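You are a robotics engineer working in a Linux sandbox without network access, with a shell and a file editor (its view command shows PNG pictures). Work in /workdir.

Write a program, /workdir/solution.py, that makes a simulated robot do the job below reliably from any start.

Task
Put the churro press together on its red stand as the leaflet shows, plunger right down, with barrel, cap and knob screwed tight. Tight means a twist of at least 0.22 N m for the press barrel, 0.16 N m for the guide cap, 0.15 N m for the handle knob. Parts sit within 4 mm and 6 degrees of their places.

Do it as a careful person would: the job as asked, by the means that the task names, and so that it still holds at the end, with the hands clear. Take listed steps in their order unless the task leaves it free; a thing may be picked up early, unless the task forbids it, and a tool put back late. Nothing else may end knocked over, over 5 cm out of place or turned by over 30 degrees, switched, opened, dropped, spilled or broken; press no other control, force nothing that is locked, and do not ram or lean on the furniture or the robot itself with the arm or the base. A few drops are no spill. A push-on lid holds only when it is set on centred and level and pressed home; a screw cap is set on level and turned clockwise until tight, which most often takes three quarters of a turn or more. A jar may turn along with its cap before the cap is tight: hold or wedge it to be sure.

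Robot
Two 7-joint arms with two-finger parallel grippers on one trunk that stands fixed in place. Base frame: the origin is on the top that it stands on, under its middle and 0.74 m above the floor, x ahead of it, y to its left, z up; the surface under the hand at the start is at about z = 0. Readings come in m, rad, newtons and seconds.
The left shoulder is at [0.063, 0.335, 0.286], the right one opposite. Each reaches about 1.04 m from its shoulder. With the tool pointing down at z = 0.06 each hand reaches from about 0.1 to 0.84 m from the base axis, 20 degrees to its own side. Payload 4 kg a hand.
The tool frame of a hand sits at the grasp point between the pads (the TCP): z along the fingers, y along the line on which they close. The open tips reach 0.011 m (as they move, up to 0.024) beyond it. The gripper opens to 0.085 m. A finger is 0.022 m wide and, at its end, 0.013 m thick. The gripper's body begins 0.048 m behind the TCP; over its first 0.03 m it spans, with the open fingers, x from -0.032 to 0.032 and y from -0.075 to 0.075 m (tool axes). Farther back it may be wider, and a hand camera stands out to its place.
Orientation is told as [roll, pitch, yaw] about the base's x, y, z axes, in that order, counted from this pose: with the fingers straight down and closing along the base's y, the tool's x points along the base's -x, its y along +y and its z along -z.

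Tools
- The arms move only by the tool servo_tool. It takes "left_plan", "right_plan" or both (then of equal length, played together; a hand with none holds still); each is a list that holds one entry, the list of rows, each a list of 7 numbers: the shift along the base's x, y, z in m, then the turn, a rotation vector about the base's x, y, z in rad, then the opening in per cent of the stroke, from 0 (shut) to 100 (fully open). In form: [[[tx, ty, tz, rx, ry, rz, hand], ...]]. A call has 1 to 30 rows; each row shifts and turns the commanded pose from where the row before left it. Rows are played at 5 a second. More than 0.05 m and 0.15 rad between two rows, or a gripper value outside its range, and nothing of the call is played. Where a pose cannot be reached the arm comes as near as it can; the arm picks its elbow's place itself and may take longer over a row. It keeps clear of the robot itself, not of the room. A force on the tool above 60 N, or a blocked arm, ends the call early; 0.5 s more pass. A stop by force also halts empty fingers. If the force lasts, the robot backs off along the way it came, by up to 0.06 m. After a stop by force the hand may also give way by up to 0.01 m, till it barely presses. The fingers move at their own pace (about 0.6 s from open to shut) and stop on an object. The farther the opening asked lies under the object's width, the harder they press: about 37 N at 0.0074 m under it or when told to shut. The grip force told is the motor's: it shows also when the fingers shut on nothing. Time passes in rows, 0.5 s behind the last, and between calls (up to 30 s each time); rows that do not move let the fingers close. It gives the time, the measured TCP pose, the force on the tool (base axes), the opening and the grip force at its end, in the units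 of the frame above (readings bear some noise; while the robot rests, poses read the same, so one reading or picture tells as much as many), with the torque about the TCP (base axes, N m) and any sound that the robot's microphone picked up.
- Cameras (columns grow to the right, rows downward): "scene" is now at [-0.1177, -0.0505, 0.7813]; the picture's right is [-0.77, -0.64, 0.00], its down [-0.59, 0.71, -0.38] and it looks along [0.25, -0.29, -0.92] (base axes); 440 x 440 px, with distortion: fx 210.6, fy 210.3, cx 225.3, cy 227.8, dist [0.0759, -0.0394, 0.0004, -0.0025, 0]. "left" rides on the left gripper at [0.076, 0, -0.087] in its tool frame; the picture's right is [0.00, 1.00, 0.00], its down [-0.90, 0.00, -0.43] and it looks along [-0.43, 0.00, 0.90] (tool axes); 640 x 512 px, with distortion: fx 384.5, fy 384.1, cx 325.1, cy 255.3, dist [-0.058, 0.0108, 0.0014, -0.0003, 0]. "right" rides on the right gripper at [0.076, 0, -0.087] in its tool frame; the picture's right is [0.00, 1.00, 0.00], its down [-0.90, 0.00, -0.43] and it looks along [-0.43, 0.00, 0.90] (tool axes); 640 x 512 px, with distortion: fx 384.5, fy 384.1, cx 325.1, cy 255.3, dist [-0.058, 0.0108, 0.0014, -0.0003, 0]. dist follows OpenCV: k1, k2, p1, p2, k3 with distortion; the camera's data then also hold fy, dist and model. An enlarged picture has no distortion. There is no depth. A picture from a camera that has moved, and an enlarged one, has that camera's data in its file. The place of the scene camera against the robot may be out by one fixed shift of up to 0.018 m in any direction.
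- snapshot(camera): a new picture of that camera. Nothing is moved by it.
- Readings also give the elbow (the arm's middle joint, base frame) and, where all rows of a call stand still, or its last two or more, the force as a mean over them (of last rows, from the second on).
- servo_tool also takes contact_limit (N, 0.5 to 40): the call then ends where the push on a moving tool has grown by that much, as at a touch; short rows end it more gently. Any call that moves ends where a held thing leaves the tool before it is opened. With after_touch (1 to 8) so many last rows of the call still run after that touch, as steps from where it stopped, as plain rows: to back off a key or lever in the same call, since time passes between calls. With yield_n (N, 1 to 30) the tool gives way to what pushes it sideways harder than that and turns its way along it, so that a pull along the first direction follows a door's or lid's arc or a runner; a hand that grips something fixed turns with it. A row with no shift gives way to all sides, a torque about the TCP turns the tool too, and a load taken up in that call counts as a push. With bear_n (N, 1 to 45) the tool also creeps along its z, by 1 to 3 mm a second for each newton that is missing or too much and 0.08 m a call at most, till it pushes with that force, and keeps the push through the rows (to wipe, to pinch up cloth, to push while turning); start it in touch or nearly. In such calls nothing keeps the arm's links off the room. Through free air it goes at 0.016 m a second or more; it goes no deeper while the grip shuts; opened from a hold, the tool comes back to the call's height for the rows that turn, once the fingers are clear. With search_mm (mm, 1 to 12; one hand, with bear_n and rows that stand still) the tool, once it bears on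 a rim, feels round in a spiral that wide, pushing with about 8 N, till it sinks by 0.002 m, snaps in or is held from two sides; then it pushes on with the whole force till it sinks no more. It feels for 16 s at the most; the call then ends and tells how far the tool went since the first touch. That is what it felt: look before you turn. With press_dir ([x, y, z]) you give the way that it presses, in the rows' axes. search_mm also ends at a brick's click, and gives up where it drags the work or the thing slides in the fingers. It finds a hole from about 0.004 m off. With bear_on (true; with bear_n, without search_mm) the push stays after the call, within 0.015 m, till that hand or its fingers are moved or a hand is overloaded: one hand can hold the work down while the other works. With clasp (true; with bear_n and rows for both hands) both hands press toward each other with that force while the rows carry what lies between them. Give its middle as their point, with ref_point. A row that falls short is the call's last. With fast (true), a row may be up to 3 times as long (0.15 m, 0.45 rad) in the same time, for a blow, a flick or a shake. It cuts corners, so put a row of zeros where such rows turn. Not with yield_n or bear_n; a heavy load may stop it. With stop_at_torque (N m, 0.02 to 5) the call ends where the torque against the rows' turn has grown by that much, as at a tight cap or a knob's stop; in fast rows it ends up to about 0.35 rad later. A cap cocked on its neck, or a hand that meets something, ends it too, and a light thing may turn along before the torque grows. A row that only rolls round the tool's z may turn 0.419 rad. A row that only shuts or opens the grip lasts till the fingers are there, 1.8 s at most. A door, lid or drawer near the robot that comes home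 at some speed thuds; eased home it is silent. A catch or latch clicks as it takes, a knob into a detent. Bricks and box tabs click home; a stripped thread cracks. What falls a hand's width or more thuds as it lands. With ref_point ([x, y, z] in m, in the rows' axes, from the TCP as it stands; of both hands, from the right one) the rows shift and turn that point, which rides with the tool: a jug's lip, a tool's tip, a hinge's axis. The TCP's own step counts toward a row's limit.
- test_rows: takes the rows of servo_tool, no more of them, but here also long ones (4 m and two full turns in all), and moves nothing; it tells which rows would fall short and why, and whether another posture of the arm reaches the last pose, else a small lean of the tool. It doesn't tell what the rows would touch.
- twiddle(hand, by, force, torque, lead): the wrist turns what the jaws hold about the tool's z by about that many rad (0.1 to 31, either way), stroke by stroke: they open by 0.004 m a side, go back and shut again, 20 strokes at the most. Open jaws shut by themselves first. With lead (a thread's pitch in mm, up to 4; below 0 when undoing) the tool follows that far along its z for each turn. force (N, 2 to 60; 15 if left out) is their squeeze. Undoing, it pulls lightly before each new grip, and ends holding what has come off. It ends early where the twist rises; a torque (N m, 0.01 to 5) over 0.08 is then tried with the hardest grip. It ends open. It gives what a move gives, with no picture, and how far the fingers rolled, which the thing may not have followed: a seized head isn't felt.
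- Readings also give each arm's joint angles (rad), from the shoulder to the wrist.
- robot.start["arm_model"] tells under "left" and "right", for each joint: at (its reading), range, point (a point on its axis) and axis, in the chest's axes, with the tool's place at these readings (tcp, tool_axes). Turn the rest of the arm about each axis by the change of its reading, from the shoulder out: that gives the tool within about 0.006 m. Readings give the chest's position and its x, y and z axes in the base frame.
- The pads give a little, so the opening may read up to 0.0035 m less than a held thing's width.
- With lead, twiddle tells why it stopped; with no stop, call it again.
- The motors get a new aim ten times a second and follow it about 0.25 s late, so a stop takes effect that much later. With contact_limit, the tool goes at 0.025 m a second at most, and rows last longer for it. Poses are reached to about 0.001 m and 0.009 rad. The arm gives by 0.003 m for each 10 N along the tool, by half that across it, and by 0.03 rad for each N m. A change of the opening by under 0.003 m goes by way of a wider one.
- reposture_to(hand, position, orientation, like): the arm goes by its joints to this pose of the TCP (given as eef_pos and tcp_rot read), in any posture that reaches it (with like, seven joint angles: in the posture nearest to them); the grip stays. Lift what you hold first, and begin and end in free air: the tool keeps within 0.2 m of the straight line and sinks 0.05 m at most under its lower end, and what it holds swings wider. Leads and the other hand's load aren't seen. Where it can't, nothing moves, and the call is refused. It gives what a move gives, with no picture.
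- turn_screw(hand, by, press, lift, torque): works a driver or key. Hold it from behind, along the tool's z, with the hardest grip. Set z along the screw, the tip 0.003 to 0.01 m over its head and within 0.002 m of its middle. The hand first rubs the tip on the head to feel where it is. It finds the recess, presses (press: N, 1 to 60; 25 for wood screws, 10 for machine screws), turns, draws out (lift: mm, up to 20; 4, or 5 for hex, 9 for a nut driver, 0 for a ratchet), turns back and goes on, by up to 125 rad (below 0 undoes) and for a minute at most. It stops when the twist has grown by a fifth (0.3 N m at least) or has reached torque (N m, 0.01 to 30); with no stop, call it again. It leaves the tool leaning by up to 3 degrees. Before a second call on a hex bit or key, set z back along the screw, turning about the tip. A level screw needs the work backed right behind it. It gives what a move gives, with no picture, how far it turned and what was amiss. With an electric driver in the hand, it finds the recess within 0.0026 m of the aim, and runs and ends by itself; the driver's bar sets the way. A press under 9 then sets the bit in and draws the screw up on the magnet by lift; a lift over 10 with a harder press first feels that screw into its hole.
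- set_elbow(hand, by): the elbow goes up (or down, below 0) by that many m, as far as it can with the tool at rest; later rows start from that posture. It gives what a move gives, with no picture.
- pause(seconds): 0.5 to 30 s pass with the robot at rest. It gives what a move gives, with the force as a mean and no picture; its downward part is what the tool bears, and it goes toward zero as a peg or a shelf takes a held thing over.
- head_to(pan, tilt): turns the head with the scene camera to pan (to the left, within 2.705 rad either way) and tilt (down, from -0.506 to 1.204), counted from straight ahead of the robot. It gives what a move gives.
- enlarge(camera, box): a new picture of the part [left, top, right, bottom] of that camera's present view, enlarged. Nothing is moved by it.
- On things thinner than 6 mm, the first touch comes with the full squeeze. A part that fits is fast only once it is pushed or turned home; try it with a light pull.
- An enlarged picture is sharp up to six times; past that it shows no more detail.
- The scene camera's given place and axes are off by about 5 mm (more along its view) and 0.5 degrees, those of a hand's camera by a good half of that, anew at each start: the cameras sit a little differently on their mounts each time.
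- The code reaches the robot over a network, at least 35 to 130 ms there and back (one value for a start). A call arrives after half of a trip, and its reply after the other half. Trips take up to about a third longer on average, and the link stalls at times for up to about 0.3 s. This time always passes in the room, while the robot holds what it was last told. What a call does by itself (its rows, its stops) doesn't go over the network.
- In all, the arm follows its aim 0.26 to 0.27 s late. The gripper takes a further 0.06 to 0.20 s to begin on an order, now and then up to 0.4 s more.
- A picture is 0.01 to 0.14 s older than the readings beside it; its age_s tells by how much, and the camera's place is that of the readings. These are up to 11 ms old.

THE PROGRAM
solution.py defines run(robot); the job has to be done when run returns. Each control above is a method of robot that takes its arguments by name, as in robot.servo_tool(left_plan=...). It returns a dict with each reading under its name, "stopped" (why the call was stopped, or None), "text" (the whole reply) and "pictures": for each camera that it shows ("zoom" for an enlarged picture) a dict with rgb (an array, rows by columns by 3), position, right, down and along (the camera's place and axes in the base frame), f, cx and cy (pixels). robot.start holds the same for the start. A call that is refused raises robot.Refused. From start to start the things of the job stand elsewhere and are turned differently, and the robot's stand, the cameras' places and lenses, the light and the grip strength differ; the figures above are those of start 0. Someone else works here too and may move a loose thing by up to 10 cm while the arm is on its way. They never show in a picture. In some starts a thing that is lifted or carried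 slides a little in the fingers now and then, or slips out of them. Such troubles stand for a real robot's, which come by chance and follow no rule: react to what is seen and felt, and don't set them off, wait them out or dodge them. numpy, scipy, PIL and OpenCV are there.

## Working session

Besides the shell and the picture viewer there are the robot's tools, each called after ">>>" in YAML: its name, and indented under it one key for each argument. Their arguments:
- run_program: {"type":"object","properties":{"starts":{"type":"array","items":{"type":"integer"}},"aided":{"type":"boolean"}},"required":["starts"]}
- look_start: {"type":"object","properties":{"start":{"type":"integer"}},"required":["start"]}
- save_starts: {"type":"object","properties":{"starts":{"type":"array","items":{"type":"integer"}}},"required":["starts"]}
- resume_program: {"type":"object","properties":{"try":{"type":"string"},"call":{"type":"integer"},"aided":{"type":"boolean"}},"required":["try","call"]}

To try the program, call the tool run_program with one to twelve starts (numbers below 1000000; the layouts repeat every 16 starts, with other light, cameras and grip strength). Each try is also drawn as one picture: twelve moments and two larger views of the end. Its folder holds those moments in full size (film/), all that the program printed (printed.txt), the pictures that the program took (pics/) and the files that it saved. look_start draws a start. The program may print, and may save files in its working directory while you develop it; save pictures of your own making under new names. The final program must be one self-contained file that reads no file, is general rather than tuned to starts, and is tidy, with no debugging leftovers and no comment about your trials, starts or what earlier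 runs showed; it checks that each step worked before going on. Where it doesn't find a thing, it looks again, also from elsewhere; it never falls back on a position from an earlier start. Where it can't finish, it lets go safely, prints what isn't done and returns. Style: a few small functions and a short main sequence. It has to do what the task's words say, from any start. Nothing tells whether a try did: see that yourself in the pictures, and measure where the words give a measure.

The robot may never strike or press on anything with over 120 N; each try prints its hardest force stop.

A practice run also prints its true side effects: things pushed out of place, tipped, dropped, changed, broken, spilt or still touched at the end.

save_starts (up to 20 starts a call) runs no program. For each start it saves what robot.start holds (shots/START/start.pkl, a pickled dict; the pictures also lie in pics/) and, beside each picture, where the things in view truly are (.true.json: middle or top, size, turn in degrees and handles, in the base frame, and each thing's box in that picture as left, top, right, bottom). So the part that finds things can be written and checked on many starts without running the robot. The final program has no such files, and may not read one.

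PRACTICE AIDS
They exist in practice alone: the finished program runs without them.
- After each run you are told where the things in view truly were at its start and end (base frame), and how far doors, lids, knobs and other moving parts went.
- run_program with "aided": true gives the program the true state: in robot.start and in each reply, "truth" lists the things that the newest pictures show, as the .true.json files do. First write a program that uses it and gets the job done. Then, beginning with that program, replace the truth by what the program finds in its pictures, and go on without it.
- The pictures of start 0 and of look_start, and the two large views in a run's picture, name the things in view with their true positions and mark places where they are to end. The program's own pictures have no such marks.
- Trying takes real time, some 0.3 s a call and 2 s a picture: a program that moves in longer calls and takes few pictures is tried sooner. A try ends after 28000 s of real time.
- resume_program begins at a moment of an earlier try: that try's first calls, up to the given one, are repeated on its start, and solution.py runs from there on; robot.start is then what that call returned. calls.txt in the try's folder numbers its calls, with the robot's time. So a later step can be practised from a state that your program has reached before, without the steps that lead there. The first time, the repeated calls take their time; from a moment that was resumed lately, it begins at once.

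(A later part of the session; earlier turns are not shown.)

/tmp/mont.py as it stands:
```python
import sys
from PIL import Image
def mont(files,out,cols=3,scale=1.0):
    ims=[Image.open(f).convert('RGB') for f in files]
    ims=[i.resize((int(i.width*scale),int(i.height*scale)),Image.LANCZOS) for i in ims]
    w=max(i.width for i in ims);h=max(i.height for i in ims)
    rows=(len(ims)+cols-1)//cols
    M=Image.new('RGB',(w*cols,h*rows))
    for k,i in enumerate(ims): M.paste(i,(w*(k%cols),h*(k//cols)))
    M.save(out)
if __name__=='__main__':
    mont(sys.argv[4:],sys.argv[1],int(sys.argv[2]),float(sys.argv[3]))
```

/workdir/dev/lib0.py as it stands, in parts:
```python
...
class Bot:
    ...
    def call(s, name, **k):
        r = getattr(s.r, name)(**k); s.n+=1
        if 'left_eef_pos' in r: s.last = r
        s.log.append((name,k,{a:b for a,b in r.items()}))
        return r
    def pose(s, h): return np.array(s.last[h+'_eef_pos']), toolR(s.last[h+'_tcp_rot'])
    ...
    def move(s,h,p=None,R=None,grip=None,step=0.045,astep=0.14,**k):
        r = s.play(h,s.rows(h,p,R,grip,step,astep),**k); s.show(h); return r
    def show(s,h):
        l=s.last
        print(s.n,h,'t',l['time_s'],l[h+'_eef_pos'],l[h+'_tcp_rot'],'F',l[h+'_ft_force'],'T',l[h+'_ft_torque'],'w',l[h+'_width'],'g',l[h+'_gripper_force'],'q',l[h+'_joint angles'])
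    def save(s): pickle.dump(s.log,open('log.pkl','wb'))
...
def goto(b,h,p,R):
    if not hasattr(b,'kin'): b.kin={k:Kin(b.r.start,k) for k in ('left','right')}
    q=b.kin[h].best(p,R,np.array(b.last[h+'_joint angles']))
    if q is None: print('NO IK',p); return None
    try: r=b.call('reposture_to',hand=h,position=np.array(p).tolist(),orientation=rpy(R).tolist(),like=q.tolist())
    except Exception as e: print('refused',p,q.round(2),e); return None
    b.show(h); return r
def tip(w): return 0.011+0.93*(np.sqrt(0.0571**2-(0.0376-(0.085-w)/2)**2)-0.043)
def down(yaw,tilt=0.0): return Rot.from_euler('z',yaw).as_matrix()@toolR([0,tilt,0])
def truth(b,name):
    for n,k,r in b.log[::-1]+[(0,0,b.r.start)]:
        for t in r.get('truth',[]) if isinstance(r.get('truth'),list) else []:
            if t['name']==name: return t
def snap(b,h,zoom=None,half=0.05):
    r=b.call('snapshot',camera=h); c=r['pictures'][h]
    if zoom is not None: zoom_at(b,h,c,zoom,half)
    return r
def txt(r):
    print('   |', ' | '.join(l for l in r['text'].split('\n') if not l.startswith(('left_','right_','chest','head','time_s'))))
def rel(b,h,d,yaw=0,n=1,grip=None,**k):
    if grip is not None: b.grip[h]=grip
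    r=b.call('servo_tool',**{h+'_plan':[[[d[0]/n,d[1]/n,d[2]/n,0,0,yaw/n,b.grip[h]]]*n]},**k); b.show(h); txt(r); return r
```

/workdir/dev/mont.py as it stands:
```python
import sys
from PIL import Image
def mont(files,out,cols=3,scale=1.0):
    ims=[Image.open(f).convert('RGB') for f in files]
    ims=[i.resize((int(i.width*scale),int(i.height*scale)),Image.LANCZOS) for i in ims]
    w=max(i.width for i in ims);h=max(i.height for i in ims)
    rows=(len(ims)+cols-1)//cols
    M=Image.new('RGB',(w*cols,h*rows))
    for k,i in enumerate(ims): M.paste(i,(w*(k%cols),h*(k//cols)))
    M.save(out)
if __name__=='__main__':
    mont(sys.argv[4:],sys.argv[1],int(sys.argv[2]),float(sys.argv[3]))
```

>>> run_program:
  starts: [5]
  aided: true

```text
start 5: the program ran to its end; ended at 30 s after 36 calls; force stops 0; side effects: churro barrel is still touched; picture: runs/007_start5/film.png
truly, at the start (base frame, m): star nozzle middle [0.223, -0.779, 0.025], turned 51.0 degrees; plunger middle [-0.015, -0.563, 0.083], turned -65.0 degrees; cross handle middle [0.266, -0.446, 0.01], turned -108.0 degrees; press barrel middle [0.0, -0.719, 0.058], turned -93.0 degrees; guide cap middle [0.274, -0.298, 0.015], turned -58.0 degrees; handle knob middle [0.137, -0.434, 0.015], turned 54.0 degrees; pineapple mould middle [0.238, -0.079, 0.053], turned 90.0 degrees; hibiscus mould middle [0.238, -0.027, 0.053], turned 90.0 degrees; mamey mould middle [0.238, -0.131, 0.053], turned 90.0 degrees; lime mould middle [0.238, -0.183, 0.053], turned 90.0 degrees; leaflet middle [-0.206, -0.601, 0.133], turned 93.0 degrees; nozzle rest middle [0.248, -0.69, 0.017], turned 90.0 degrees; mould holder middle [0.198, -0.105, 0.016], turned 90.0 degrees; mamey mould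 middle [0.158, -0.079, 0.053], turned 90.0 degrees; lime mould middle [0.158, -0.027, 0.053], turned 90.0 degrees; hibiscus mould middle [0.158, -0.131, 0.053], turned 90.0 degrees
truly, at the end (base frame, m): star nozzle middle [0.158, -0.55, 0.082], turned 50.0 degrees; plunger middle [-0.015, -0.563, 0.083], turned -65.0 degrees; cross handle middle [0.266, -0.446, 0.01], turned -108.0 degrees; press barrel middle [0.158, -0.55, 0.153], turned -101.0 degrees; guide cap middle [0.274, -0.298, 0.015], turned -58.0 degrees; nozzle rest middle [0.248, -0.69, 0.017], turned 90.0 degrees; leaflet middle [-0.206, -0.601, 0.133], turned 93.0 degrees; pineapple mould middle [0.238, -0.079, 0.053], turned 90.0 degrees; hibiscus mould middle [0.238, -0.027, 0.053], turned 90.0 degrees; mamey mould middle [0.238, -0.131, 0.053], turned 90.0 degrees; pineapple mould middle [0.158, -0.183, 0.053], turned 90.0 degrees; lime mould middle [0.238, -0.183, 0.053], turned 90.0 degrees; hibiscus mould middle [0.158, -0.131, 0.053], turned 90.0 degrees; mould holder middle [0.198, -0.105, 0.016], turned 90.0 degrees; mamey mould middle [0.158, -0.079, 0.053], turned 90.0 degrees; lime mould middle [0.158, -0.027, 0.053], turned 90.0 degrees
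0.3, -0.4, -0.4] T [-0.01, -0.01, -0.01] w 0.0687 g 0.1 q [-1.164, 0.194, -0.003, 2.416, -0.005, 0.531, -0.405]
   | right joints allow a turn about the tool's z of: [4.538, -5.236]
18 right t 17.2 [0.1576, -0.5496, 0.161] [0.003, 0.003, 1.575] F [0.9, 0.7, 0.7] T [0.06, -0.01, 0.03] w 0.0687 g 0.1 q [-1.148, 0.073, 0.003, 2.342, 0.007, 0.724, -0.422]
{'name': 'star nozzle', 'centre': [0.158, -0.55, 0.082], 'size': [0.053, 0.053, 0.049], 'yaw': 50.0, 'tilt': 0, 'foot_top_z': [0.057, 0.106]}
21 right t 18.3 [0.1579, -0.5497, 0.2394] [-0.005, 0.002, 1.564] F [-0.3, -0.5, -1.0] T [-0.01, -0.04, 0.01] w 0.0687 g 0.1 q [-1.138, -0.08, 0.023, 2.171, -0.002, 1.047, -0.417]
22 right t 20.1 [0.0015, -0.72, 0.22] [0.002, -0.005, 1.565] F [-0.6, 0.0, -0.8] T [0.01, -0.01, 0.01] w 0.0851 g 0.1 q [-1.51, 0.302, 0.274, 1.806, -0.089, 1.052, 0.241]
23 right t 21.0 [0.0011, -0.7194, 0.1607] [0.003, -0.005, 1.574] F [1.0, 0.3, -0.5] T [0.01, 0.03, 0.01] w 0.0851 g 0.0 q [-1.522, 0.386, 0.265, 1.908, -0.124, 0.867, 0.283]
26 right t 22.5 [-0.0004, -0.7161, 0.1005] [0.0, 0.003, 1.574] F [-0.4, 0.3, -0.2] T [-0.01, -0.02, -0.04] w 0.0851 g 0.2 q [-1.557, 0.489, 0.237, 2.0, -0.18, 0.668, 0.342]
27 right t 24.2 [-0.0003, -0.7164, 0.1007] [0.0, 0.003, 1.574] F [-0.9, -0.4, 0.2] T [0.0, -0.01, -0.01] w 0.0539 g 33.3 q [-1.557, 0.489, 0.237, 2.0, -0.182, 0.668, 0.342]
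   | right joints allow a turn about the tool's z of: [4.363, -4.014]
28 right t 25.6 [-0.0019, -0.7195, 0.24] [0.004, 0.0, 1.568] F [0.2, 0.3, -2.7] T [0.02, 0.0, -0.03] w 0.0534 g 32.7 q [-1.491, 0.274, 0.305, 1.772, -0.087, 1.108, 0.25]
30 right t 27.6 [0.1601, -0.5528, 0.2392] [-0.002, -0.002, 1.567] F [0.1, 0.5, -2.5] T [0.02, 0.01, 0.03] w 0.0532 g 31.5 q [-1.087, -0.068, 0.063, 2.161, 0.003, 1.049, -0.426]
31 right t 28.4 [0.1574, -0.5498, 0.2195] [-0.002, 0.0, 1.576] F [0.0, 0.3, -1.4] T [-0.01, 0.0, 0.0] w 0.0532 g 30.8 q [-1.089, -0.049, 0.07, 2.218, 0.002, 0.972, -0.41]
34 right t 30.4 [0.1581, -0.548, 0.1966] [-0.002, 0.0, 1.576] F [2.9, 0.9, 0.1] T [0.04, 0.02, 0.03] w 0.0532 g 31.1 q [-1.082, -0.01, 0.073, 2.272, 0.0, 0.878, -0.41]
   | right joints allow a turn about the tool's z of: [2.618, -3.491] | stopped in row 4 (right hand): the force on the tool changed by as much as was asked; the commanded pose now lies on the row's line, as far along as the tool got
{'name': 'press barrel', 'centre': [0.158, -0.55, 0.153], 'size': [0.054, 0.054, 0.115], 'yaw': -101.0, 'tilt': 0, 'foot_top_z': [0.095, 0.21]}
```

```bash
cd /workdir; cut -c1-170 runs/007_start5/printed.txt | head -20; cat runs/007_start5/calls.txt | tail -3; python3 /tmp/mont.py /tmp/m.png 4 0.65 $(ls runs/007_start5/pics/*.png | tail -n +4)
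```

```text
[{'name': 'star nozzle', 'centre': [0.223, -0.779, 0.025], 'size': [0.053, 0.053, 0.049], 'yaw': 51.0, 'tilt': 0, 'foot_top_z': [0.0, 0.049]}, {'name': 'plunger', 'centre
1 right t 4.4 [0.2232, -0.7793, 0.2001] [0.0, -0.005, 1.571] F [-0.3, -0.5, 0.4] T [-0.05, 0.01, 0.01] w 0.085 g 0.1 q [-1.223, 0.497, 0.005, 1.555, -0.005, 1.093, -0.342
2 right t 5.5 [0.2231, -0.7792, 0.1002] [-0.003, 0.002, 1.569] F [0.2, -0.2, -0.1] T [0.01, 0.0, 0.0] w 0.0684 g 0.2 q [-1.216, 0.63, 0.016, 1.698, -0.017, 0.81, -0.33]
5 right t 6.6 [0.2215, -0.7789, 0.061] [0.004, 0.005, 1.569] F [0.3, 1.3, -0.5] T [0.0, 0.06, 0.02] w 0.0684 g 0.0 q [-1.208, 0.696, 0.026, 1.731, -0.017, 0.709, -0.332]
6 right t 8.3 [0.2216, -0.7788, 0.0611] [0.002, 0.007, 1.569] F [0.4, -0.5, -0.1] T [0.0, 0.05, 0.06] w 0.0447 g 34.4 q [-1.21, 0.696, 0.024, 1.733, -0.017, 0.707, -0.332
   | right joints allow a turn about the tool's z of: [3.665, -4.363]
7 right t 9.5 [0.226, -0.78, 0.1908] [0.003, 0.0, 1.569] F [0.1, 0.0, -2.1] T [-0.01, 0.04, 0.01] w 0.0447 g 33.5 q [-1.189, 0.51, 0.045, 1.569, -0.021, 1.066, -0.333]
10 right t 11.4 [0.1557, -0.5498, 0.1885] [-0.002, -0.005, 1.569] F [-0.5, 0.3, -1.3] T [-0.01, -0.01, 0.01] w 0.0447 g 33.7 q [-1.119, 0.012, 0.052, 2.283, -0.005, 0.85,
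11 right t 12.2 [0.1582, -0.55, 0.16] [-0.003, 0.002, 1.574] F [1.2, 0.6, -1.4] T [0.01, 0.01, 0.01] w 0.0447 g 34.1 q [-1.11, 0.075, 0.052, 2.344, -0.01, 0.719, -0.396]
14 right t 14.9 [0.1583, -0.55, 0.1184] [-0.004, 0.0, 1.573] F [-0.1, 0.7, -1.9] T [0.03, -0.01, -0.01] w 0.0447 g 33.2 q [-1.164, 0.194, -0.005, 2.416, -0.005, 0.531, -0
   | right joints allow a turn about the tool's z of: [4.538, -5.236] | stopped in row 5 (right hand): the force on the tool changed by as much as was asked; the commande
17 right t 16.2 [0.1582, -0.5499, 0.1185] [-0.004, 0.0, 1.573] F [-0.3, -0.4, -0.4] T [-0.01, -0.01, -0.01] w 0.0687 g 0.1 q [-1.164, 0.194, -0.003, 2.416, -0.005, 0.531,
   | right joints allow a turn about the tool's z of: [4.538, -5.236]
18 right t 17.2 [0.1576, -0.5496, 0.161] [0.003, 0.003, 1.575] F [0.9, 0.7, 0.7] T [0.06, -0.01, 0.03] w 0.0687 g 0.1 q [-1.148, 0.073, 0.003, 2.342, 0.007, 0.724, -0.422
{'name': 'star nozzle', 'centre': [0.158, -0.55, 0.082], 'size': [0.053, 0.053, 0.049], 'yaw': 50.0, 'tilt': 0, 'foot_top_z': [0.057, 0.106]}
21 right t 18.3 [0.1579, -0.5497, 0.2394] [-0.005, 0.002, 1.564] F [-0.3, -0.5, -1.0] T [-0.01, -0.04, 0.01] w 0.0687 g 0.1 q [-1.138, -0.08, 0.023, 2.171, -0.002, 1.047,
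22 right t 20.1 [0.0015, -0.72, 0.22] [0.002, -0.005, 1.565] F [-0.6, 0.0, -0.8] T [0.01, -0.01, 0.01] w 0.0851 g 0.1 q [-1.51, 0.302, 0.274, 1.806, -0.089, 1.052, 0.241]
23 right t 21.0 [0.0011, -0.7194, 0.1607] [0.003, -0.005, 1.574] F [1.0, 0.3, -0.5] T [0.01, 0.03, 0.01] w 0.0851 g 0.0 q [-1.522, 0.386, 0.265, 1.908, -0.124, 0.867, 0.2
26 right t 22.5 [-0.0004, -0.7161, 0.1005] [0.0, 0.003, 1.574] F [-0.4, 0.3, -0.2] T [-0.01, -0.02, -0.04] w 0.0851 g 0.2 q [-1.557, 0.489, 0.237, 2.0, -0.18, 0.668, 0.34
27 right t 24.2 [-0.0003, -0.7164, 0.1007] [0.0, 0.003, 1.574] F [-0.9, -0.4, 0.2] T [0.0, -0.01, -0.01] w 0.0539 g 33.3 q [-1.557, 0.489, 0.237, 2.0, -0.182, 0.668, 0.34
34 30.4 s servo_tool
35 30.4 s snapshot
36 30.5 s enlarge
```

View /tmp/m.png

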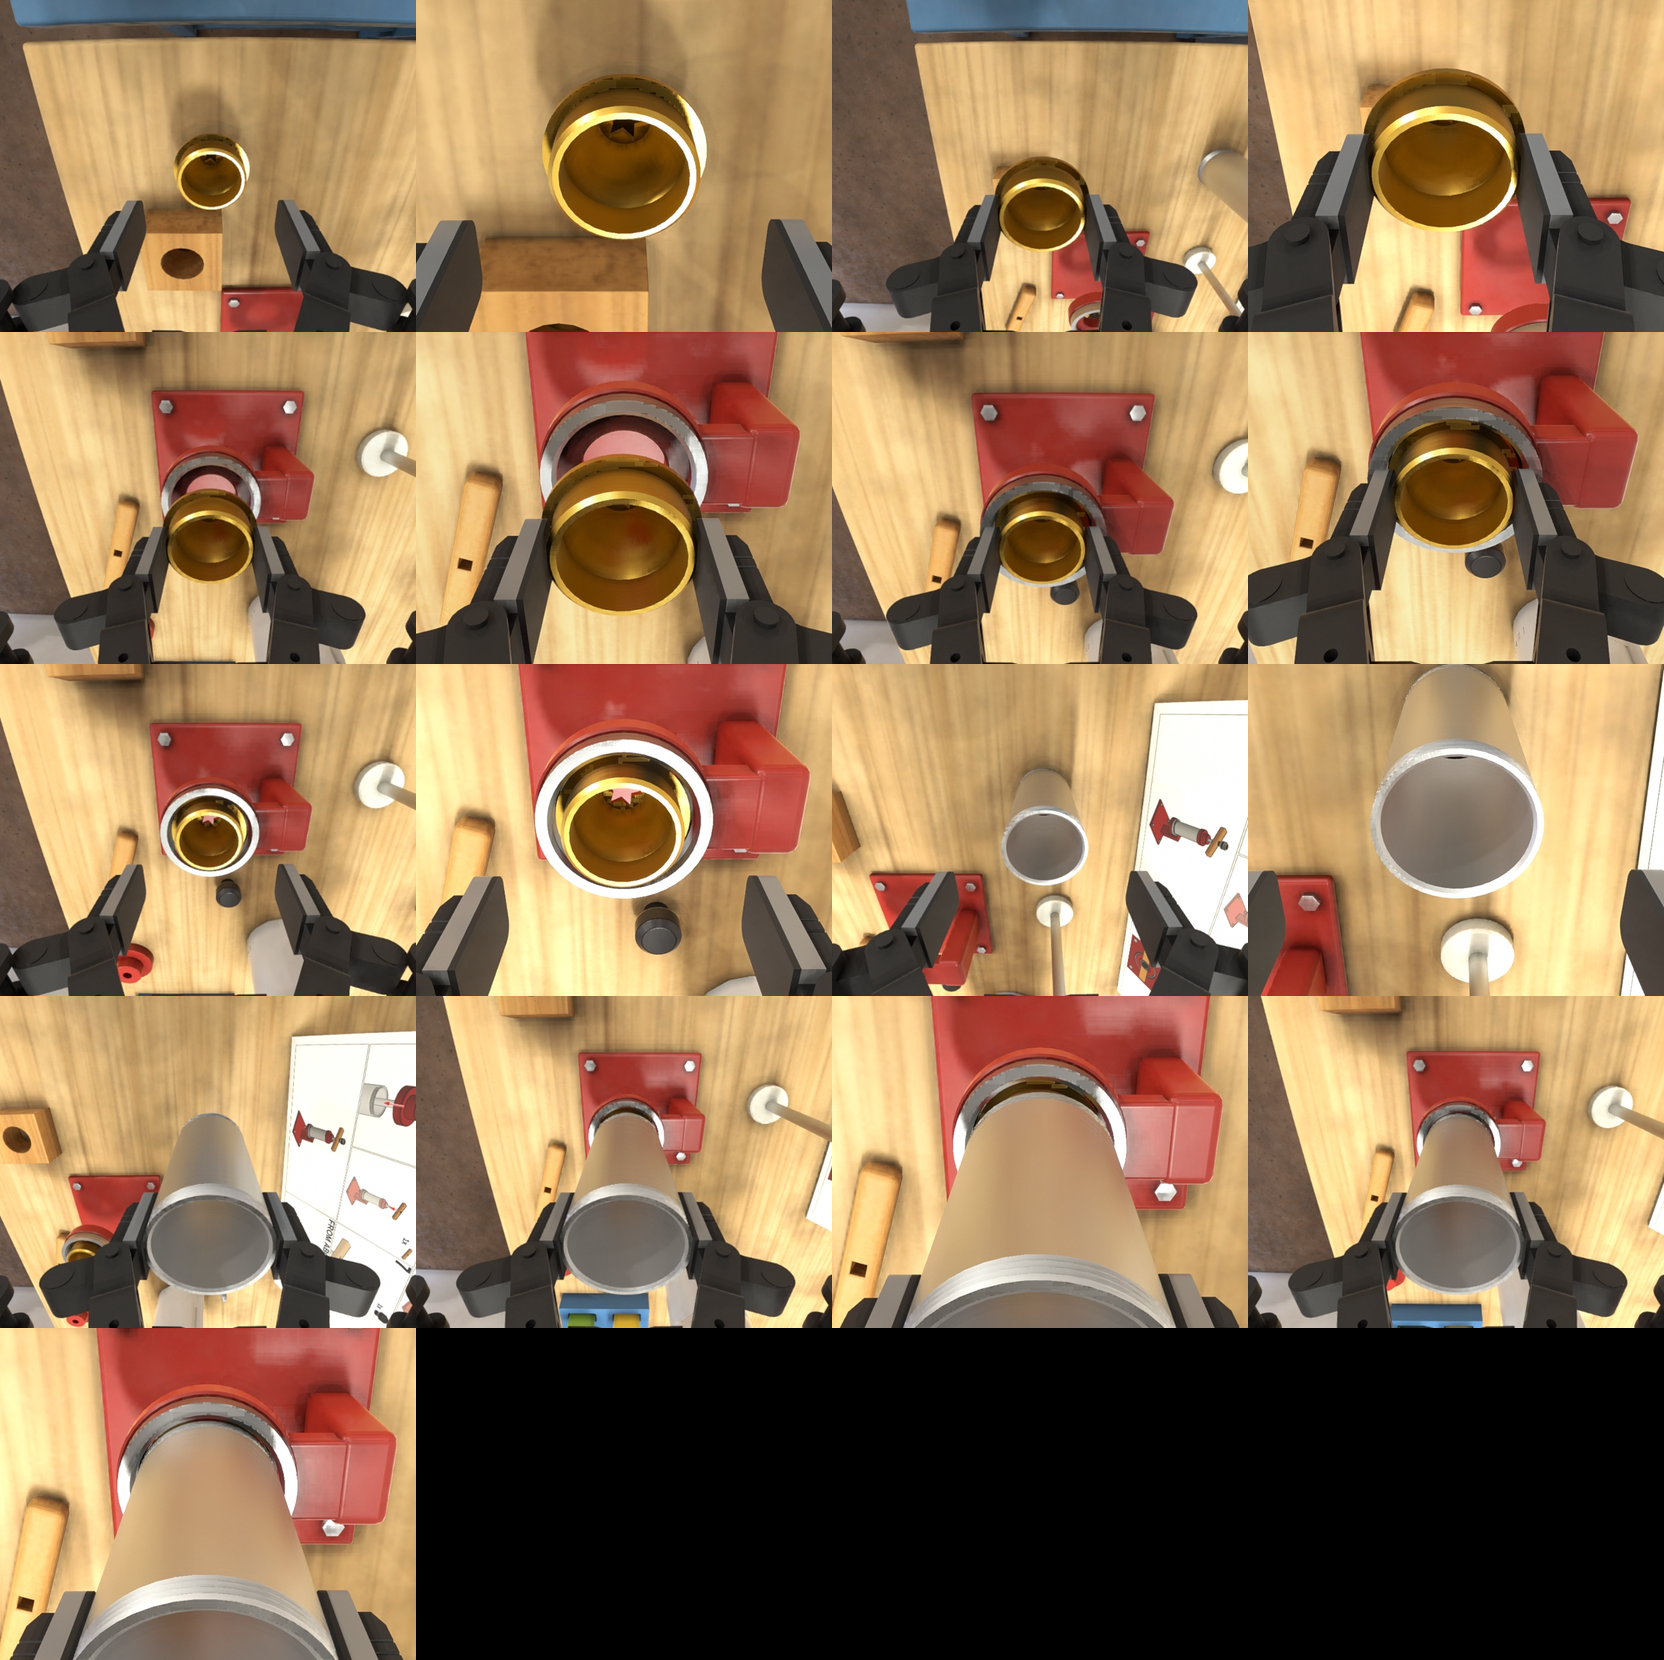

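```bash
cd /workdir; cat > /tmp/body.py <<'EOF'
def run(robot):
    b=Bot(robot); h='right'; b.grip[h]=0
    r=b.call('pause',seconds=0.5); b.show(h)
    rel(b,h,[0,0,0],n=5,bear_n=5)
    for i in range(3):
        rel(b,h,[0,0,0],yaw=-0.8,n=6,bear_n=5,stop_at_torque=0.3)
    snap(b,h); print(truth(b,'press barrel'))
    for i in range(2):
        r=b.call('twiddle',hand=h,by=12,force=25,torque=0.35,lead=2); b.show(h); txt(r)
        snap(b,h); print(truth(b,'press barrel'))
    b.save()
EOF
cat dev/kin.py dev/lib0.py /tmp/body.py > solution.py
```

```text
(no output)
```

>>> resume_program:
  try: "007_start5"
  call: 34
  aided: true

```text
start 5: the program ran to its end; ended at 43 s after 10 calls; force stops 0; side effects: none; picture: runs/008_start5/film.png
truly, at the start (base frame, m): star nozzle middle [0.223, -0.779, 0.025], turned 51.0 degrees; plunger middle [-0.015, -0.563, 0.083], turned -65.0 degrees; cross handle middle [0.266, -0.446, 0.01], turned -108.0 degrees; press barrel middle [0.0, -0.719, 0.058], turned -93.0 degrees; guide cap middle [0.274, -0.298, 0.015], turned -58.0 degrees; handle knob middle [0.137, -0.434, 0.015], turned 54.0 degrees; pineapple mould middle [0.238, -0.079, 0.053], turned 90.0 degrees; hibiscus mould middle [0.238, -0.027, 0.053], turned 90.0 degrees; mamey mould middle [0.238, -0.131, 0.053], turned 90.0 degrees; lime mould middle [0.238, -0.183, 0.053], turned 90.0 degrees; leaflet middle [-0.206, -0.601, 0.133], turned 93.0 degrees; nozzle rest middle [0.248, -0.69, 0.017], turned 90.0 degrees; mould holder middle [0.198, -0.105, 0.016], turned 90.0 degrees; mamey mould middle [0.158, -0.079, 0.053], turned 90.0 degrees; lime mould middle [0.158, -0.027, 0.053], turned 90.0 degrees; hibiscus mould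 middle [0.158, -0.131, 0.053], turned 90.0 degrees
truly, at the end (base frame, m): plunger middle [-0.015, -0.563, 0.083], turned -65.0 degrees; cross handle middle [0.266, -0.446, 0.01], turned -108.0 degrees; press barrel middle [-0.017, -0.817, 0.027], turned 168.0 degrees; guide cap middle [0.274, -0.298, 0.015], turned -58.0 degrees; leaflet middle [-0.206, -0.601, 0.133], turned 93.0 degrees; nozzle rest middle [0.248, -0.69, 0.017], turned 90.0 degrees; hopper middle [0.243, -0.99, 0.048], turned 90.0 degrees; pineapple mould middle [0.238, -0.079, 0.053], turned 90.0 degrees; hibiscus mould middle [0.238, -0.027, 0.053], turned 90.0 degrees; mamey mould middle [0.238, -0.131, 0.053], turned 90.0 degrees; lime mould middle [0.238, -0.183, 0.053], turned 90.0 degrees; mould holder middle [0.198, -0.105, 0.016], turned 90.0 degrees; mamey mould middle [0.158, -0.079, 0.053], turned 90.0 degrees; lime mould middle [0.158, -0.027, 0.053], turned 90.0 degrees
1 right t 31.5 [0.0146, -0.6982, 0.1711] [0.002, 0.003, 1.564] F [-0.1, -0.4, -0.1] T [0.05, 0.0, -0.02] w 0.0001 g 24.1 q [-1.466, 0.321, 0.295, 1.97, -0.12, 0.864, 0.246]
2 right t 33.0 [0.0144, -0.6981, 0.1606] [0.002, 0.002, 1.564] F [0.4, 0.7, -0.2] T [-0.01, 0.06, 0.02] w 0.0001 g 24.2 q [-1.468, 0.339, 0.293, 1.986, -0.129, 0.831, 0.255]
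   | right joints allow a turn about the tool's z of: [4.538, -4.189]
3 right t 34.8 [0.0146, -0.6981, 0.1477] [-0.002, 0.003, 0.764] F [0.2, -0.5, -0.3] T [-0.03, -0.02, 0.01] w 0.0001 g 24.3 q [-1.321, 0.379, 0.492, 2.012, -0.244, 0.805, -0.424]
   | right joints allow a turn about the tool's z of: [3.665, -5.061]
4 right t 36.6 [0.0146, -0.698, 0.1363] [0.0, 0.002, -0.032] F [-0.5, -0.4, 0.0] T [-0.01, 0.0, 0.01] w 0.0001 g 23.9 q [-1.175, 0.438, 0.702, 2.03, -0.386, 0.805, -1.073]
   | right joints allow a turn about the tool's z of: [2.793, -5.76]
5 right t 38.4 [0.0149, -0.6985, 0.1244] [-0.002, 0.003, -0.838] F [0.1, 0.0, 0.1] T [-0.01, 0.0, -0.02] w 0.0001 g 24.1 q [-1.038, 0.527, 0.915, 2.047, -0.562, 0.836, -1.7]
   | right joints allow a turn about the tool's z of: [1.92, -6.283]
{'name': 'press barrel', 'centre': [-0.017, -0.817, 0.027], 'size': [0.054, 0.054, 0.115], 'yaw': 168.0, 'tilt': 90, 'foot_top_z': [-0.005, 0.059]}
7 right t 40.5 [0.0147, -0.6985, 0.1245] [-0.002, 0.004, -0.836] F [0.1, 0.0, -0.6] T [-0.01, -0.01, 0.0] w 0.0001 g 24.4 q [-1.04, 0.527, 0.913, 2.047, -0.56, 0.836, -1.696]
   | fingers rolled: 0.0 | strokes: 0 | stopped: the jaws are shut, and hold nothing
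{'name': 'press barrel', 'centre': [-0.017, -0.817, 0.027], 'size': [0.054, 0.054, 0.115], 'yaw': 168.0, 'tilt': 90, 'foot_top_z': [-0.005, 0.059]}
9 right t 42.6 [0.0147, -0.6985, 0.1245] [-0.002, 0.004, -0.836] F [0.4, -0.5, -0.1] T [0.02, -0.01, -0.01] w 0.0001 g 24.8 q [-1.04, 0.527, 0.913, 2.047, -0.56, 0.836, -1.696]
   | fingers rolled: 0.0 | strokes: 0 | stopped: the jaws are shut, and hold nothing
{'name': 'press barrel', 'centre': [-0.017, -0.817, 0.027], 'size': [0.054, 0.054, 0.115], 'yaw': 168.0, 'tilt': 90, 'foot_top_z': [-0.005, 0.059]}
```

```bash
cd /workdir; cat runs/008_start5/calls.txt | sed -n 20,50p; cat runs/008_start5/printed.txt | head -3; ls runs/008_start5/pics
```

```text
20 17.4 s enlarge
21 18.4 s servo_tool
22 20.3 s servo_tool
23 21.3 s servo_tool
24 21.3 s snapshot
25 21.4 s enlarge
26 22.8 s servo_tool
27 24.4 s servo_tool
28 26.0 s servo_tool
29 26.0 s snapshot
30 27.0 s servo_tool
31 27.8 s servo_tool
32 27.8 s snapshot
33 27.9 s enlarge
34 30.4 s servo_tool
35 31.5 s pause
36 33.0 s servo_tool
37 34.8 s servo_tool
38 36.6 s servo_tool
39 38.4 s servo_tool
40 38.4 s snapshot
41 40.5 s twiddle
42 40.6 s snapshot
43 42.6 s twiddle
44 42.7 s snapshot
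1 right t 31.5 [0.0146, -0.6982, 0.1711] [0.002, 0.003, 1.564] F [-0.1, -0.4, -0.1] T [0.05, 0.0, -0.02] w 0.0001 g 24.1 q [-1.466, 0.321, 0.295, 1.97, -0.12, 0.864, 0.246]
2 right t 33.0 [0.0144, -0.6981, 0.1606] [0.002, 0.002, 1.564] F [0.4, 0.7, -0.2] T [-0.01, 0.06, 0.02] w 0.0001 g 24.2 q [-1.468, 0.339, 0.293, 1.986, -0.129, 0.831, 0.255]
   | right joints allow a turn about the tool's z of: [4.538, -4.189]
048_right.json
048_right.png
050_right.json
050_right.png
052_right.json
052_right.png
```

View /workdir/runs/008_start5/film.png

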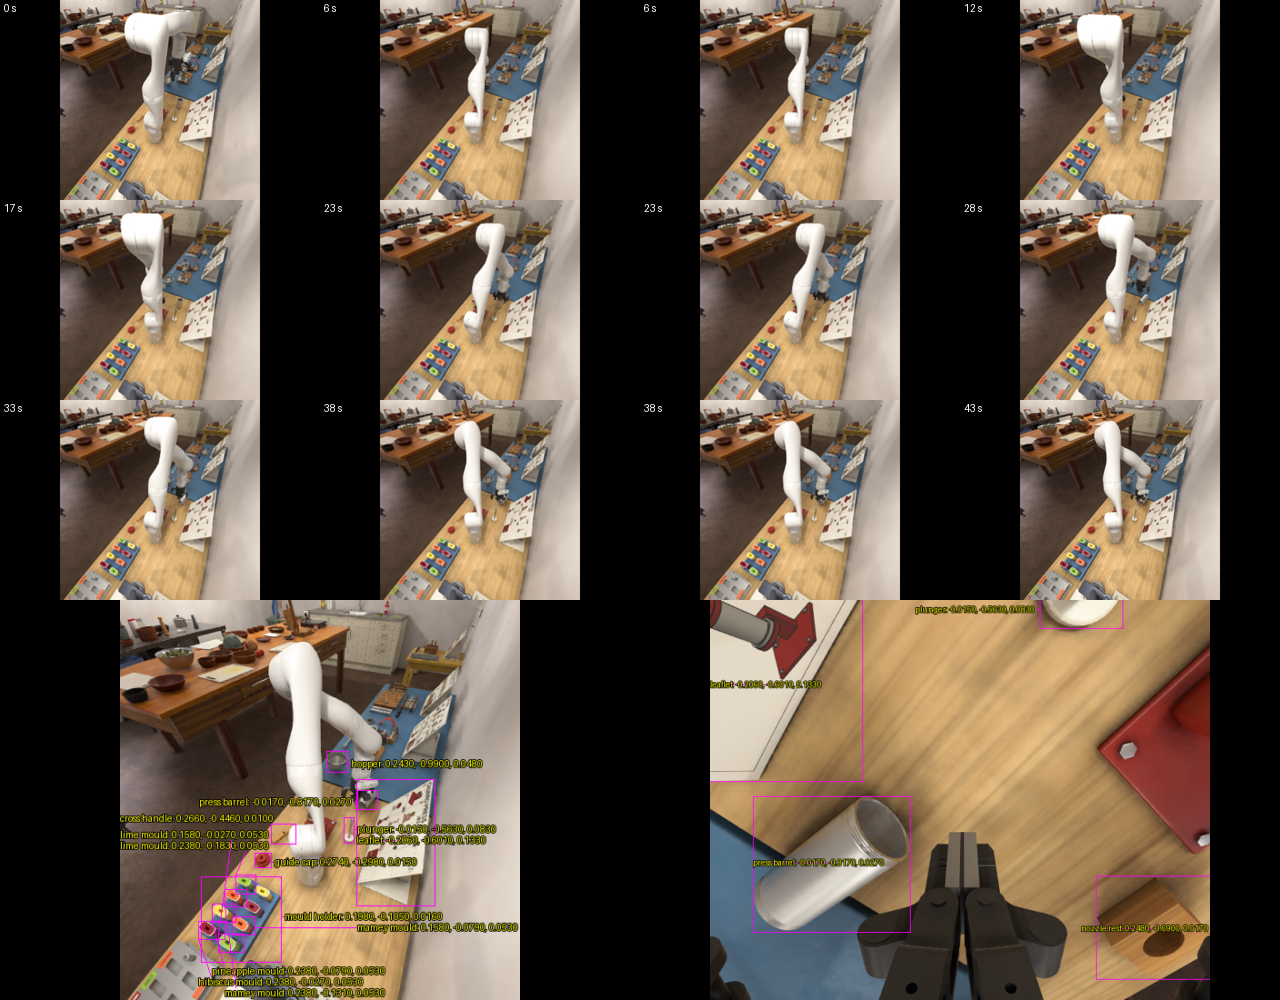

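>>> resume_program:
  try: "007_start5"
  call: 36
  aided: true

```text
start 5: the program ran to its end; ended at 43 s after 10 calls; force stops 0; side effects: none; picture: runs/009_start5/film.png
truly, at the start (base frame, m): star nozzle middle [0.223, -0.779, 0.025], turned 51.0 degrees; plunger middle [-0.015, -0.563, 0.083], turned -65.0 degrees; cross handle middle [0.266, -0.446, 0.01], turned -108.0 degrees; press barrel middle [0.0, -0.719, 0.058], turned -93.0 degrees; guide cap middle [0.274, -0.298, 0.015], turned -58.0 degrees; handle knob middle [0.137, -0.434, 0.015], turned 54.0 degrees; pineapple mould middle [0.238, -0.079, 0.053], turned 90.0 degrees; hibiscus mould middle [0.238, -0.027, 0.053], turned 90.0 degrees; mamey mould middle [0.238, -0.131, 0.053], turned 90.0 degrees; lime mould middle [0.238, -0.183, 0.053], turned 90.0 degrees; leaflet middle [-0.206, -0.601, 0.133], turned 93.0 degrees; nozzle rest middle [0.248, -0.69, 0.017], turned 90.0 degrees; mould holder middle [0.198, -0.105, 0.016], turned 90.0 degrees; mamey mould middle [0.158, -0.079, 0.053], turned 90.0 degrees; lime mould middle [0.158, -0.027, 0.053], turned 90.0 degrees; hibiscus mould middle [0.158, -0.131, 0.053], turned 90.0 degrees
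truly, at the end (base frame, m): plunger middle [-0.015, -0.563, 0.083], turned -65.0 degrees; cross handle middle [0.266, -0.446, 0.01], turned -108.0 degrees; press barrel middle [-0.017, -0.817, 0.027], turned 168.0 degrees; guide cap middle [0.274, -0.298, 0.015], turned -58.0 degrees; leaflet middle [-0.206, -0.601, 0.133], turned 93.0 degrees; nozzle rest middle [0.248, -0.69, 0.017], turned 90.0 degrees; hopper middle [0.243, -0.99, 0.048], turned 90.0 degrees; pineapple mould middle [0.238, -0.079, 0.053], turned 90.0 degrees; hibiscus mould middle [0.238, -0.027, 0.053], turned 90.0 degrees; mamey mould middle [0.238, -0.131, 0.053], turned 90.0 degrees; lime mould middle [0.238, -0.183, 0.053], turned 90.0 degrees; mould holder middle [0.198, -0.105, 0.016], turned 90.0 degrees; mamey mould middle [0.158, -0.079, 0.053], turned 90.0 degrees; lime mould middle [0.158, -0.027, 0.053], turned 90.0 degrees
1 right t 31.6 [0.0142, -0.6981, 0.1711] [0.002, 0.004, 1.564] F [1.2, 0.0, -0.4] T [0.01, 0.0, -0.03] w 0.0001 g 24.5 q [-1.466, 0.321, 0.295, 1.97, -0.12, 0.864, 0.246]
2 right t 33.2 [0.0147, -0.698, 0.1597] [0.002, 0.002, 1.564] F [0.3, 1.3, -0.5] T [-0.01, -0.05, 0.0] w 0.0001 g 24.0 q [-1.47, 0.34, 0.293, 1.988, -0.129, 0.829, 0.255]
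   | right joints allow a turn about the tool's z of: [4.538, -4.189]
3 right t 34.9 [0.0144, -0.6985, 0.1475] [-0.002, 0.002, 0.766] F [-0.7, -0.5, 0.3] T [0.0, 0.04, 0.06] w 0.0001 g 24.1 q [-1.323, 0.38, 0.49, 2.011, -0.244, 0.805, -0.421]
   | right joints allow a turn about the tool's z of: [3.665, -5.061]
4 right t 36.7 [0.0144, -0.6978, 0.1354] [0.002, 0.002, -0.033] F [-0.2, 0.0, 0.2] T [-0.02, -0.03, 0.03] w 0.0001 g 24.5 q [-1.176, 0.442, 0.7, 2.03, -0.387, 0.806, -1.073]
   | right joints allow a turn about the tool's z of: [2.793, -5.76]
5 right t 38.5 [0.0148, -0.6985, 0.1247] [-0.002, 0.0, -0.834] F [-0.2, -0.1, -0.5] T [-0.01, -0.02, 0.04] w 0.0001 g 24.2 q [-1.042, 0.525, 0.911, 2.047, -0.562, 0.836, -1.695]
   | right joints allow a turn about the tool's z of: [1.92, -6.283]
{'name': 'press barrel', 'centre': [-0.017, -0.817, 0.027], 'size': [0.054, 0.054, 0.115], 'yaw': 168.0, 'tilt': 90, 'foot_top_z': [-0.005, 0.059]}
7 right t 40.6 [0.0147, -0.6985, 0.1247] [0.0, 0.0, -0.833] F [0.1, 0.0, -0.6] T [-0.01, -0.01, 0.0] w 0.0001 g 24.4 q [-1.044, 0.525, 0.911, 2.047, -0.562, 0.836, -1.691]
   | fingers rolled: 0.0 | strokes: 0 | stopped: the jaws are shut, and hold nothing
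{'name': 'press barrel', 'centre': [-0.017, -0.817, 0.027], 'size': [0.054, 0.054, 0.115], 'yaw': 168.0, 'tilt': 90, 'foot_top_z': [-0.005, 0.059]}
9 right t 42.8 [0.0147, -0.6985, 0.1247] [0.0, 0.0, -0.833] F [0.4, -0.5, -0.1] T [0.02, -0.01, -0.01] w 0.0001 g 24.8 q [-1.044, 0.525, 0.911, 2.047, -0.562, 0.836, -1.691]
   | fingers rolled: 0.0 | strokes: 0 | stopped: the jaws are shut, and hold nothing
{'name': 'press barrel', 'centre': [-0.017, -0.817, 0.027], 'size': [0.054, 0.054, 0.115], 'yaw': 168.0, 'tilt': 90, 'foot_top_z': [-0.005, 0.059]}
```

```bash
cd /workdir; cat >> dev/lib0.py <<'EOF'
def fine(b,h,p,R,n=2,tol=0.0003):
    for i in range(n):
        p0,Ra=b.pose(h); e=np.linalg.norm(np.array(p)-p0); a=np.linalg.norm(Rot.from_matrix(R@Ra.T).as_rotvec())
        if e<tol and a<0.004: break
        b.move(h,p,R)
def pick(b,h,p,R,open_=80,lift=0.1):
    p=np.array(p,float)
    b.move(h,p-R[:,2]*0.05,R,grip=open_); b.move(h,p,R,step=0.02); fine(b,h,p,R)
    rel(b,h,[0,0,0],grip=0)
    b.move(h,p+[0,0,lift],R)
EOF
cat > /tmp/body.py <<'EOF'
def run(robot):
    b=Bot(robot); h='right'
    ring=np.array([0.158,-0.55])
    noz=truth(b,'star nozzle')['centre'][:2]; bar=truth(b,'press barrel')['centre'][:2]
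    R=down(1.57)
    goto(b,h,[*noz,0.2],R)
    pick(b,h,[*noz,0.041+tip(0.045)],R,lift=0.11)
    b.move(h,[*ring,0.17],R)
    b.call('pause',seconds=1); b.show(h)
    fine(b,h,[*ring,0.16],R,n=4)
    rel(b,h,[0,0,-0.06],n=6,contact_limit=4)
    rel(b,h,[0,0,0],grip=80)
    b.move(h,[*ring,0.24],R)
    b.move(h,[*bar,0.24],R,grip=100)
    pick(b,h,[*bar,0.10],R,100,0.13)
    b.move(h,[*ring,0.23],R)
    fine(b,h,[*ring,0.22],R,n=4)
    rel(b,h,[0,0,-0.05],n=6,contact_limit=4)
    rel(b,h,[0,0,0],n=5,bear_n=5)
    for i in range(3):
        rel(b,h,[0,0,0],yaw=-0.8,n=6,bear_n=5,stop_at_torque=0.3)
    snap(b,h); print(truth(b,'press barrel'))
    for i in range(2):
        r=b.call('twiddle',hand=h,by=12,force=25,torque=0.35,lead=2); b.show(h); txt(r)
        snap(b,h); print(truth(b,'press barrel'))
    b.save()
EOF
cat dev/kin.py dev/lib0.py /tmp/body.py > solution.py
```

```text
(no output)
```

>>> run_program:
  starts: [12]
  aided: true

```text
start 12: the program ran to its end; ended at 131 s after 38 calls; force stops 0; side effects: none; picture: runs/010_start12/film.png
truly, at the start (base frame, m): star nozzle middle [0.149, -0.723, 0.025], turned 166.0 degrees; plunger middle [0.008, -0.508, 0.083], turned 168.0 degrees; cross handle middle [0.331, -0.574, 0.01], turned -103.0 degrees; press barrel middle [0.026, -0.653, 0.058], turned -148.0 degrees; guide cap middle [0.266, -0.357, 0.015], turned 43.0 degrees; nozzle rest middle [0.248, -0.69, 0.017], turned 90.0 degrees; hibiscus mould middle [0.238, -0.027, 0.053], turned 90.0 degrees; pineapple mould middle [0.238, -0.079, 0.053], turned 90.0 degrees; mamey mould middle [0.238, -0.131, 0.053], turned 90.0 degrees; lime mould middle [0.238, -0.183, 0.053], turned 90.0 degrees; lime mould middle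 [0.158, -0.027, 0.053], turned 90.0 degrees; mamey mould middle [0.158, -0.079, 0.053], turned 90.0 degrees
truly, at the end (base frame, m): plunger middle [0.008, -0.508, 0.083], turned 168.0 degrees; cross handle middle [0.331, -0.574, 0.01], turned -103.0 degrees; press barrel middle [0.158, -0.55, 0.147], turned 15.0 degrees; guide cap middle [0.266, -0.357, 0.015], turned 43.0 degrees; nozzle rest middle [0.248, -0.69, 0.017], turned 90.0 degrees; leaflet middle [-0.2, -0.527, 0.133], turned 98.0 degrees; pineapple mould middle [0.158, -0.183, 0.053], turned 90.0 degrees; hibiscus mould middle [0.238, -0.027, 0.053], turned 90.0 degrees; pineapple mould middle [0.238, -0.079, 0.053], turned 90.0 degrees; lime mould middle [0.238, -0.183, 0.053], turned 90.0 degrees; mamey mould middle [0.238, -0.131, 0.053], turned 90.0 degrees; hibiscus mould middle [0.158, -0.131, 0.053], turned 90.0 degrees; lime mould middle [0.158, -0.027, 0.053], turned 90.0 degrees; mamey mould middle [0.158, -0.079, 0.053], turned 90.0 degrees
13, 0.002, 0.977, -0.422]
28 right t 39.3 [0.1572, -0.5493, 0.2201] [0.007, 0.004, 1.569] F [0.5, 0.2, -0.9] T [-0.04, 0.01, 0.0] w 0.053 g 40.4 q [-1.098, -0.049, 0.051, 2.217, 0.012, 0.974, -0.433]
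29 right t 41.2 [0.1578, -0.5502, 0.1956] [0.007, 0.004, 1.567] F [0.8, 0.6, 0.8] T [-0.04, 0.05, -0.01] w 0.053 g 39.5 q [-1.091, -0.003, 0.054, 2.269, 0.012, 0.874, -0.435]
   | right joints allow a turn about the tool's z of: [2.618, -3.491] | stopped in row 4 (right hand): the force on the tool changed by as much as was asked; the commanded pose now lies on the row's line, as far along as the tool got
30 right t 42.8 [0.1578, -0.5502, 0.1956] [0.007, 0.004, 1.567] F [2.2, 2.5, 2.8] T [-0.05, 0.04, 0.0] w 0.053 g 39.7 q [-1.091, -0.003, 0.056, 2.269, 0.01, 0.874, -0.435]
   | right joints allow a turn about the tool's z of: [2.618, -3.316]
31 right t 44.6 [0.1577, -0.5502, 0.1954] [0.005, 0.007, 0.777] F [2.6, 2.1, 4.1] T [0.26, 0.22, 0.05] w 0.053 g 39.9 q [-1.075, 0.0, 0.072, 2.267, 0.01, 0.878, -1.225]
   | right joints allow a turn about the tool's z of: [1.745, -4.189]
32 right t 46.4 [0.1575, -0.5501, 0.1952] [0.005, 0.005, -0.028] F [0.0, 0.8, 2.5] T [0.0, 0.01, 0.01] w 0.053 g 40.2 q [-1.061, 0.002, 0.093, 2.265, 0.003, 0.881, -2.018]
   | right joints allow a turn about the tool's z of: [1.047, -5.061]
33 right t 48.2 [0.1577, -0.5498, 0.1952] [0.005, 0.005, -0.833] F [2.7, 2.6, 4.0] T [-0.03, 0.05, 0.03] w 0.053 g 40.5 q [-1.045, 0.002, 0.117, 2.267, -0.005, 0.88, -2.808]
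   | right joints allow a turn about the tool's z of: [0.175, -5.76]
{'name': 'press barrel', 'centre': [0.158, -0.55, 0.152], 'size': [0.054, 0.054, 0.115], 'yaw': 75.0, 'tilt': 0, 'foot_top_z': [0.094, 0.209]}
35 right t 106.6 [0.1581, -0.5499, 0.1928] [-0.005, -0.006, -0.269] F [-0.8, -0.2, 0.4] T [-0.03, 0.0, 0.01] w 0.0662 g 0.1 q [-0.757, -0.012, 0.401, 2.29, 0.005, 0.857, -2.255]
   | fingers rolled: 12.008 | strokes: 5
{'name': 'press barrel', 'centre': [0.158, -0.55, 0.148], 'size': [0.054, 0.054, 0.115], 'yaw': 109.0, 'tilt': 0, 'foot_top_z': [0.09, 0.205]}
37 right t 130.9 [0.1581, -0.5497, 0.1923] [0.0, -0.002, 1.251] F [0.7, 0.3, -0.1] T [-0.01, 0.02, -0.04] w 0.0662 g 0.1 q [-0.712, -0.007, 0.449, 2.286, 0.002, 0.862, -0.73]
   | fingers rolled: 1.222 | strokes: 3 | stopped: the twist at the wrist rose to the torque asked for
{'name': 'press barrel', 'centre': [0.158, -0.55, 0.147], 'size': [0.054, 0.054, 0.115], 'yaw': 15.0, 'tilt': 0, 'foot_top_z': [0.09, 0.205]}
```

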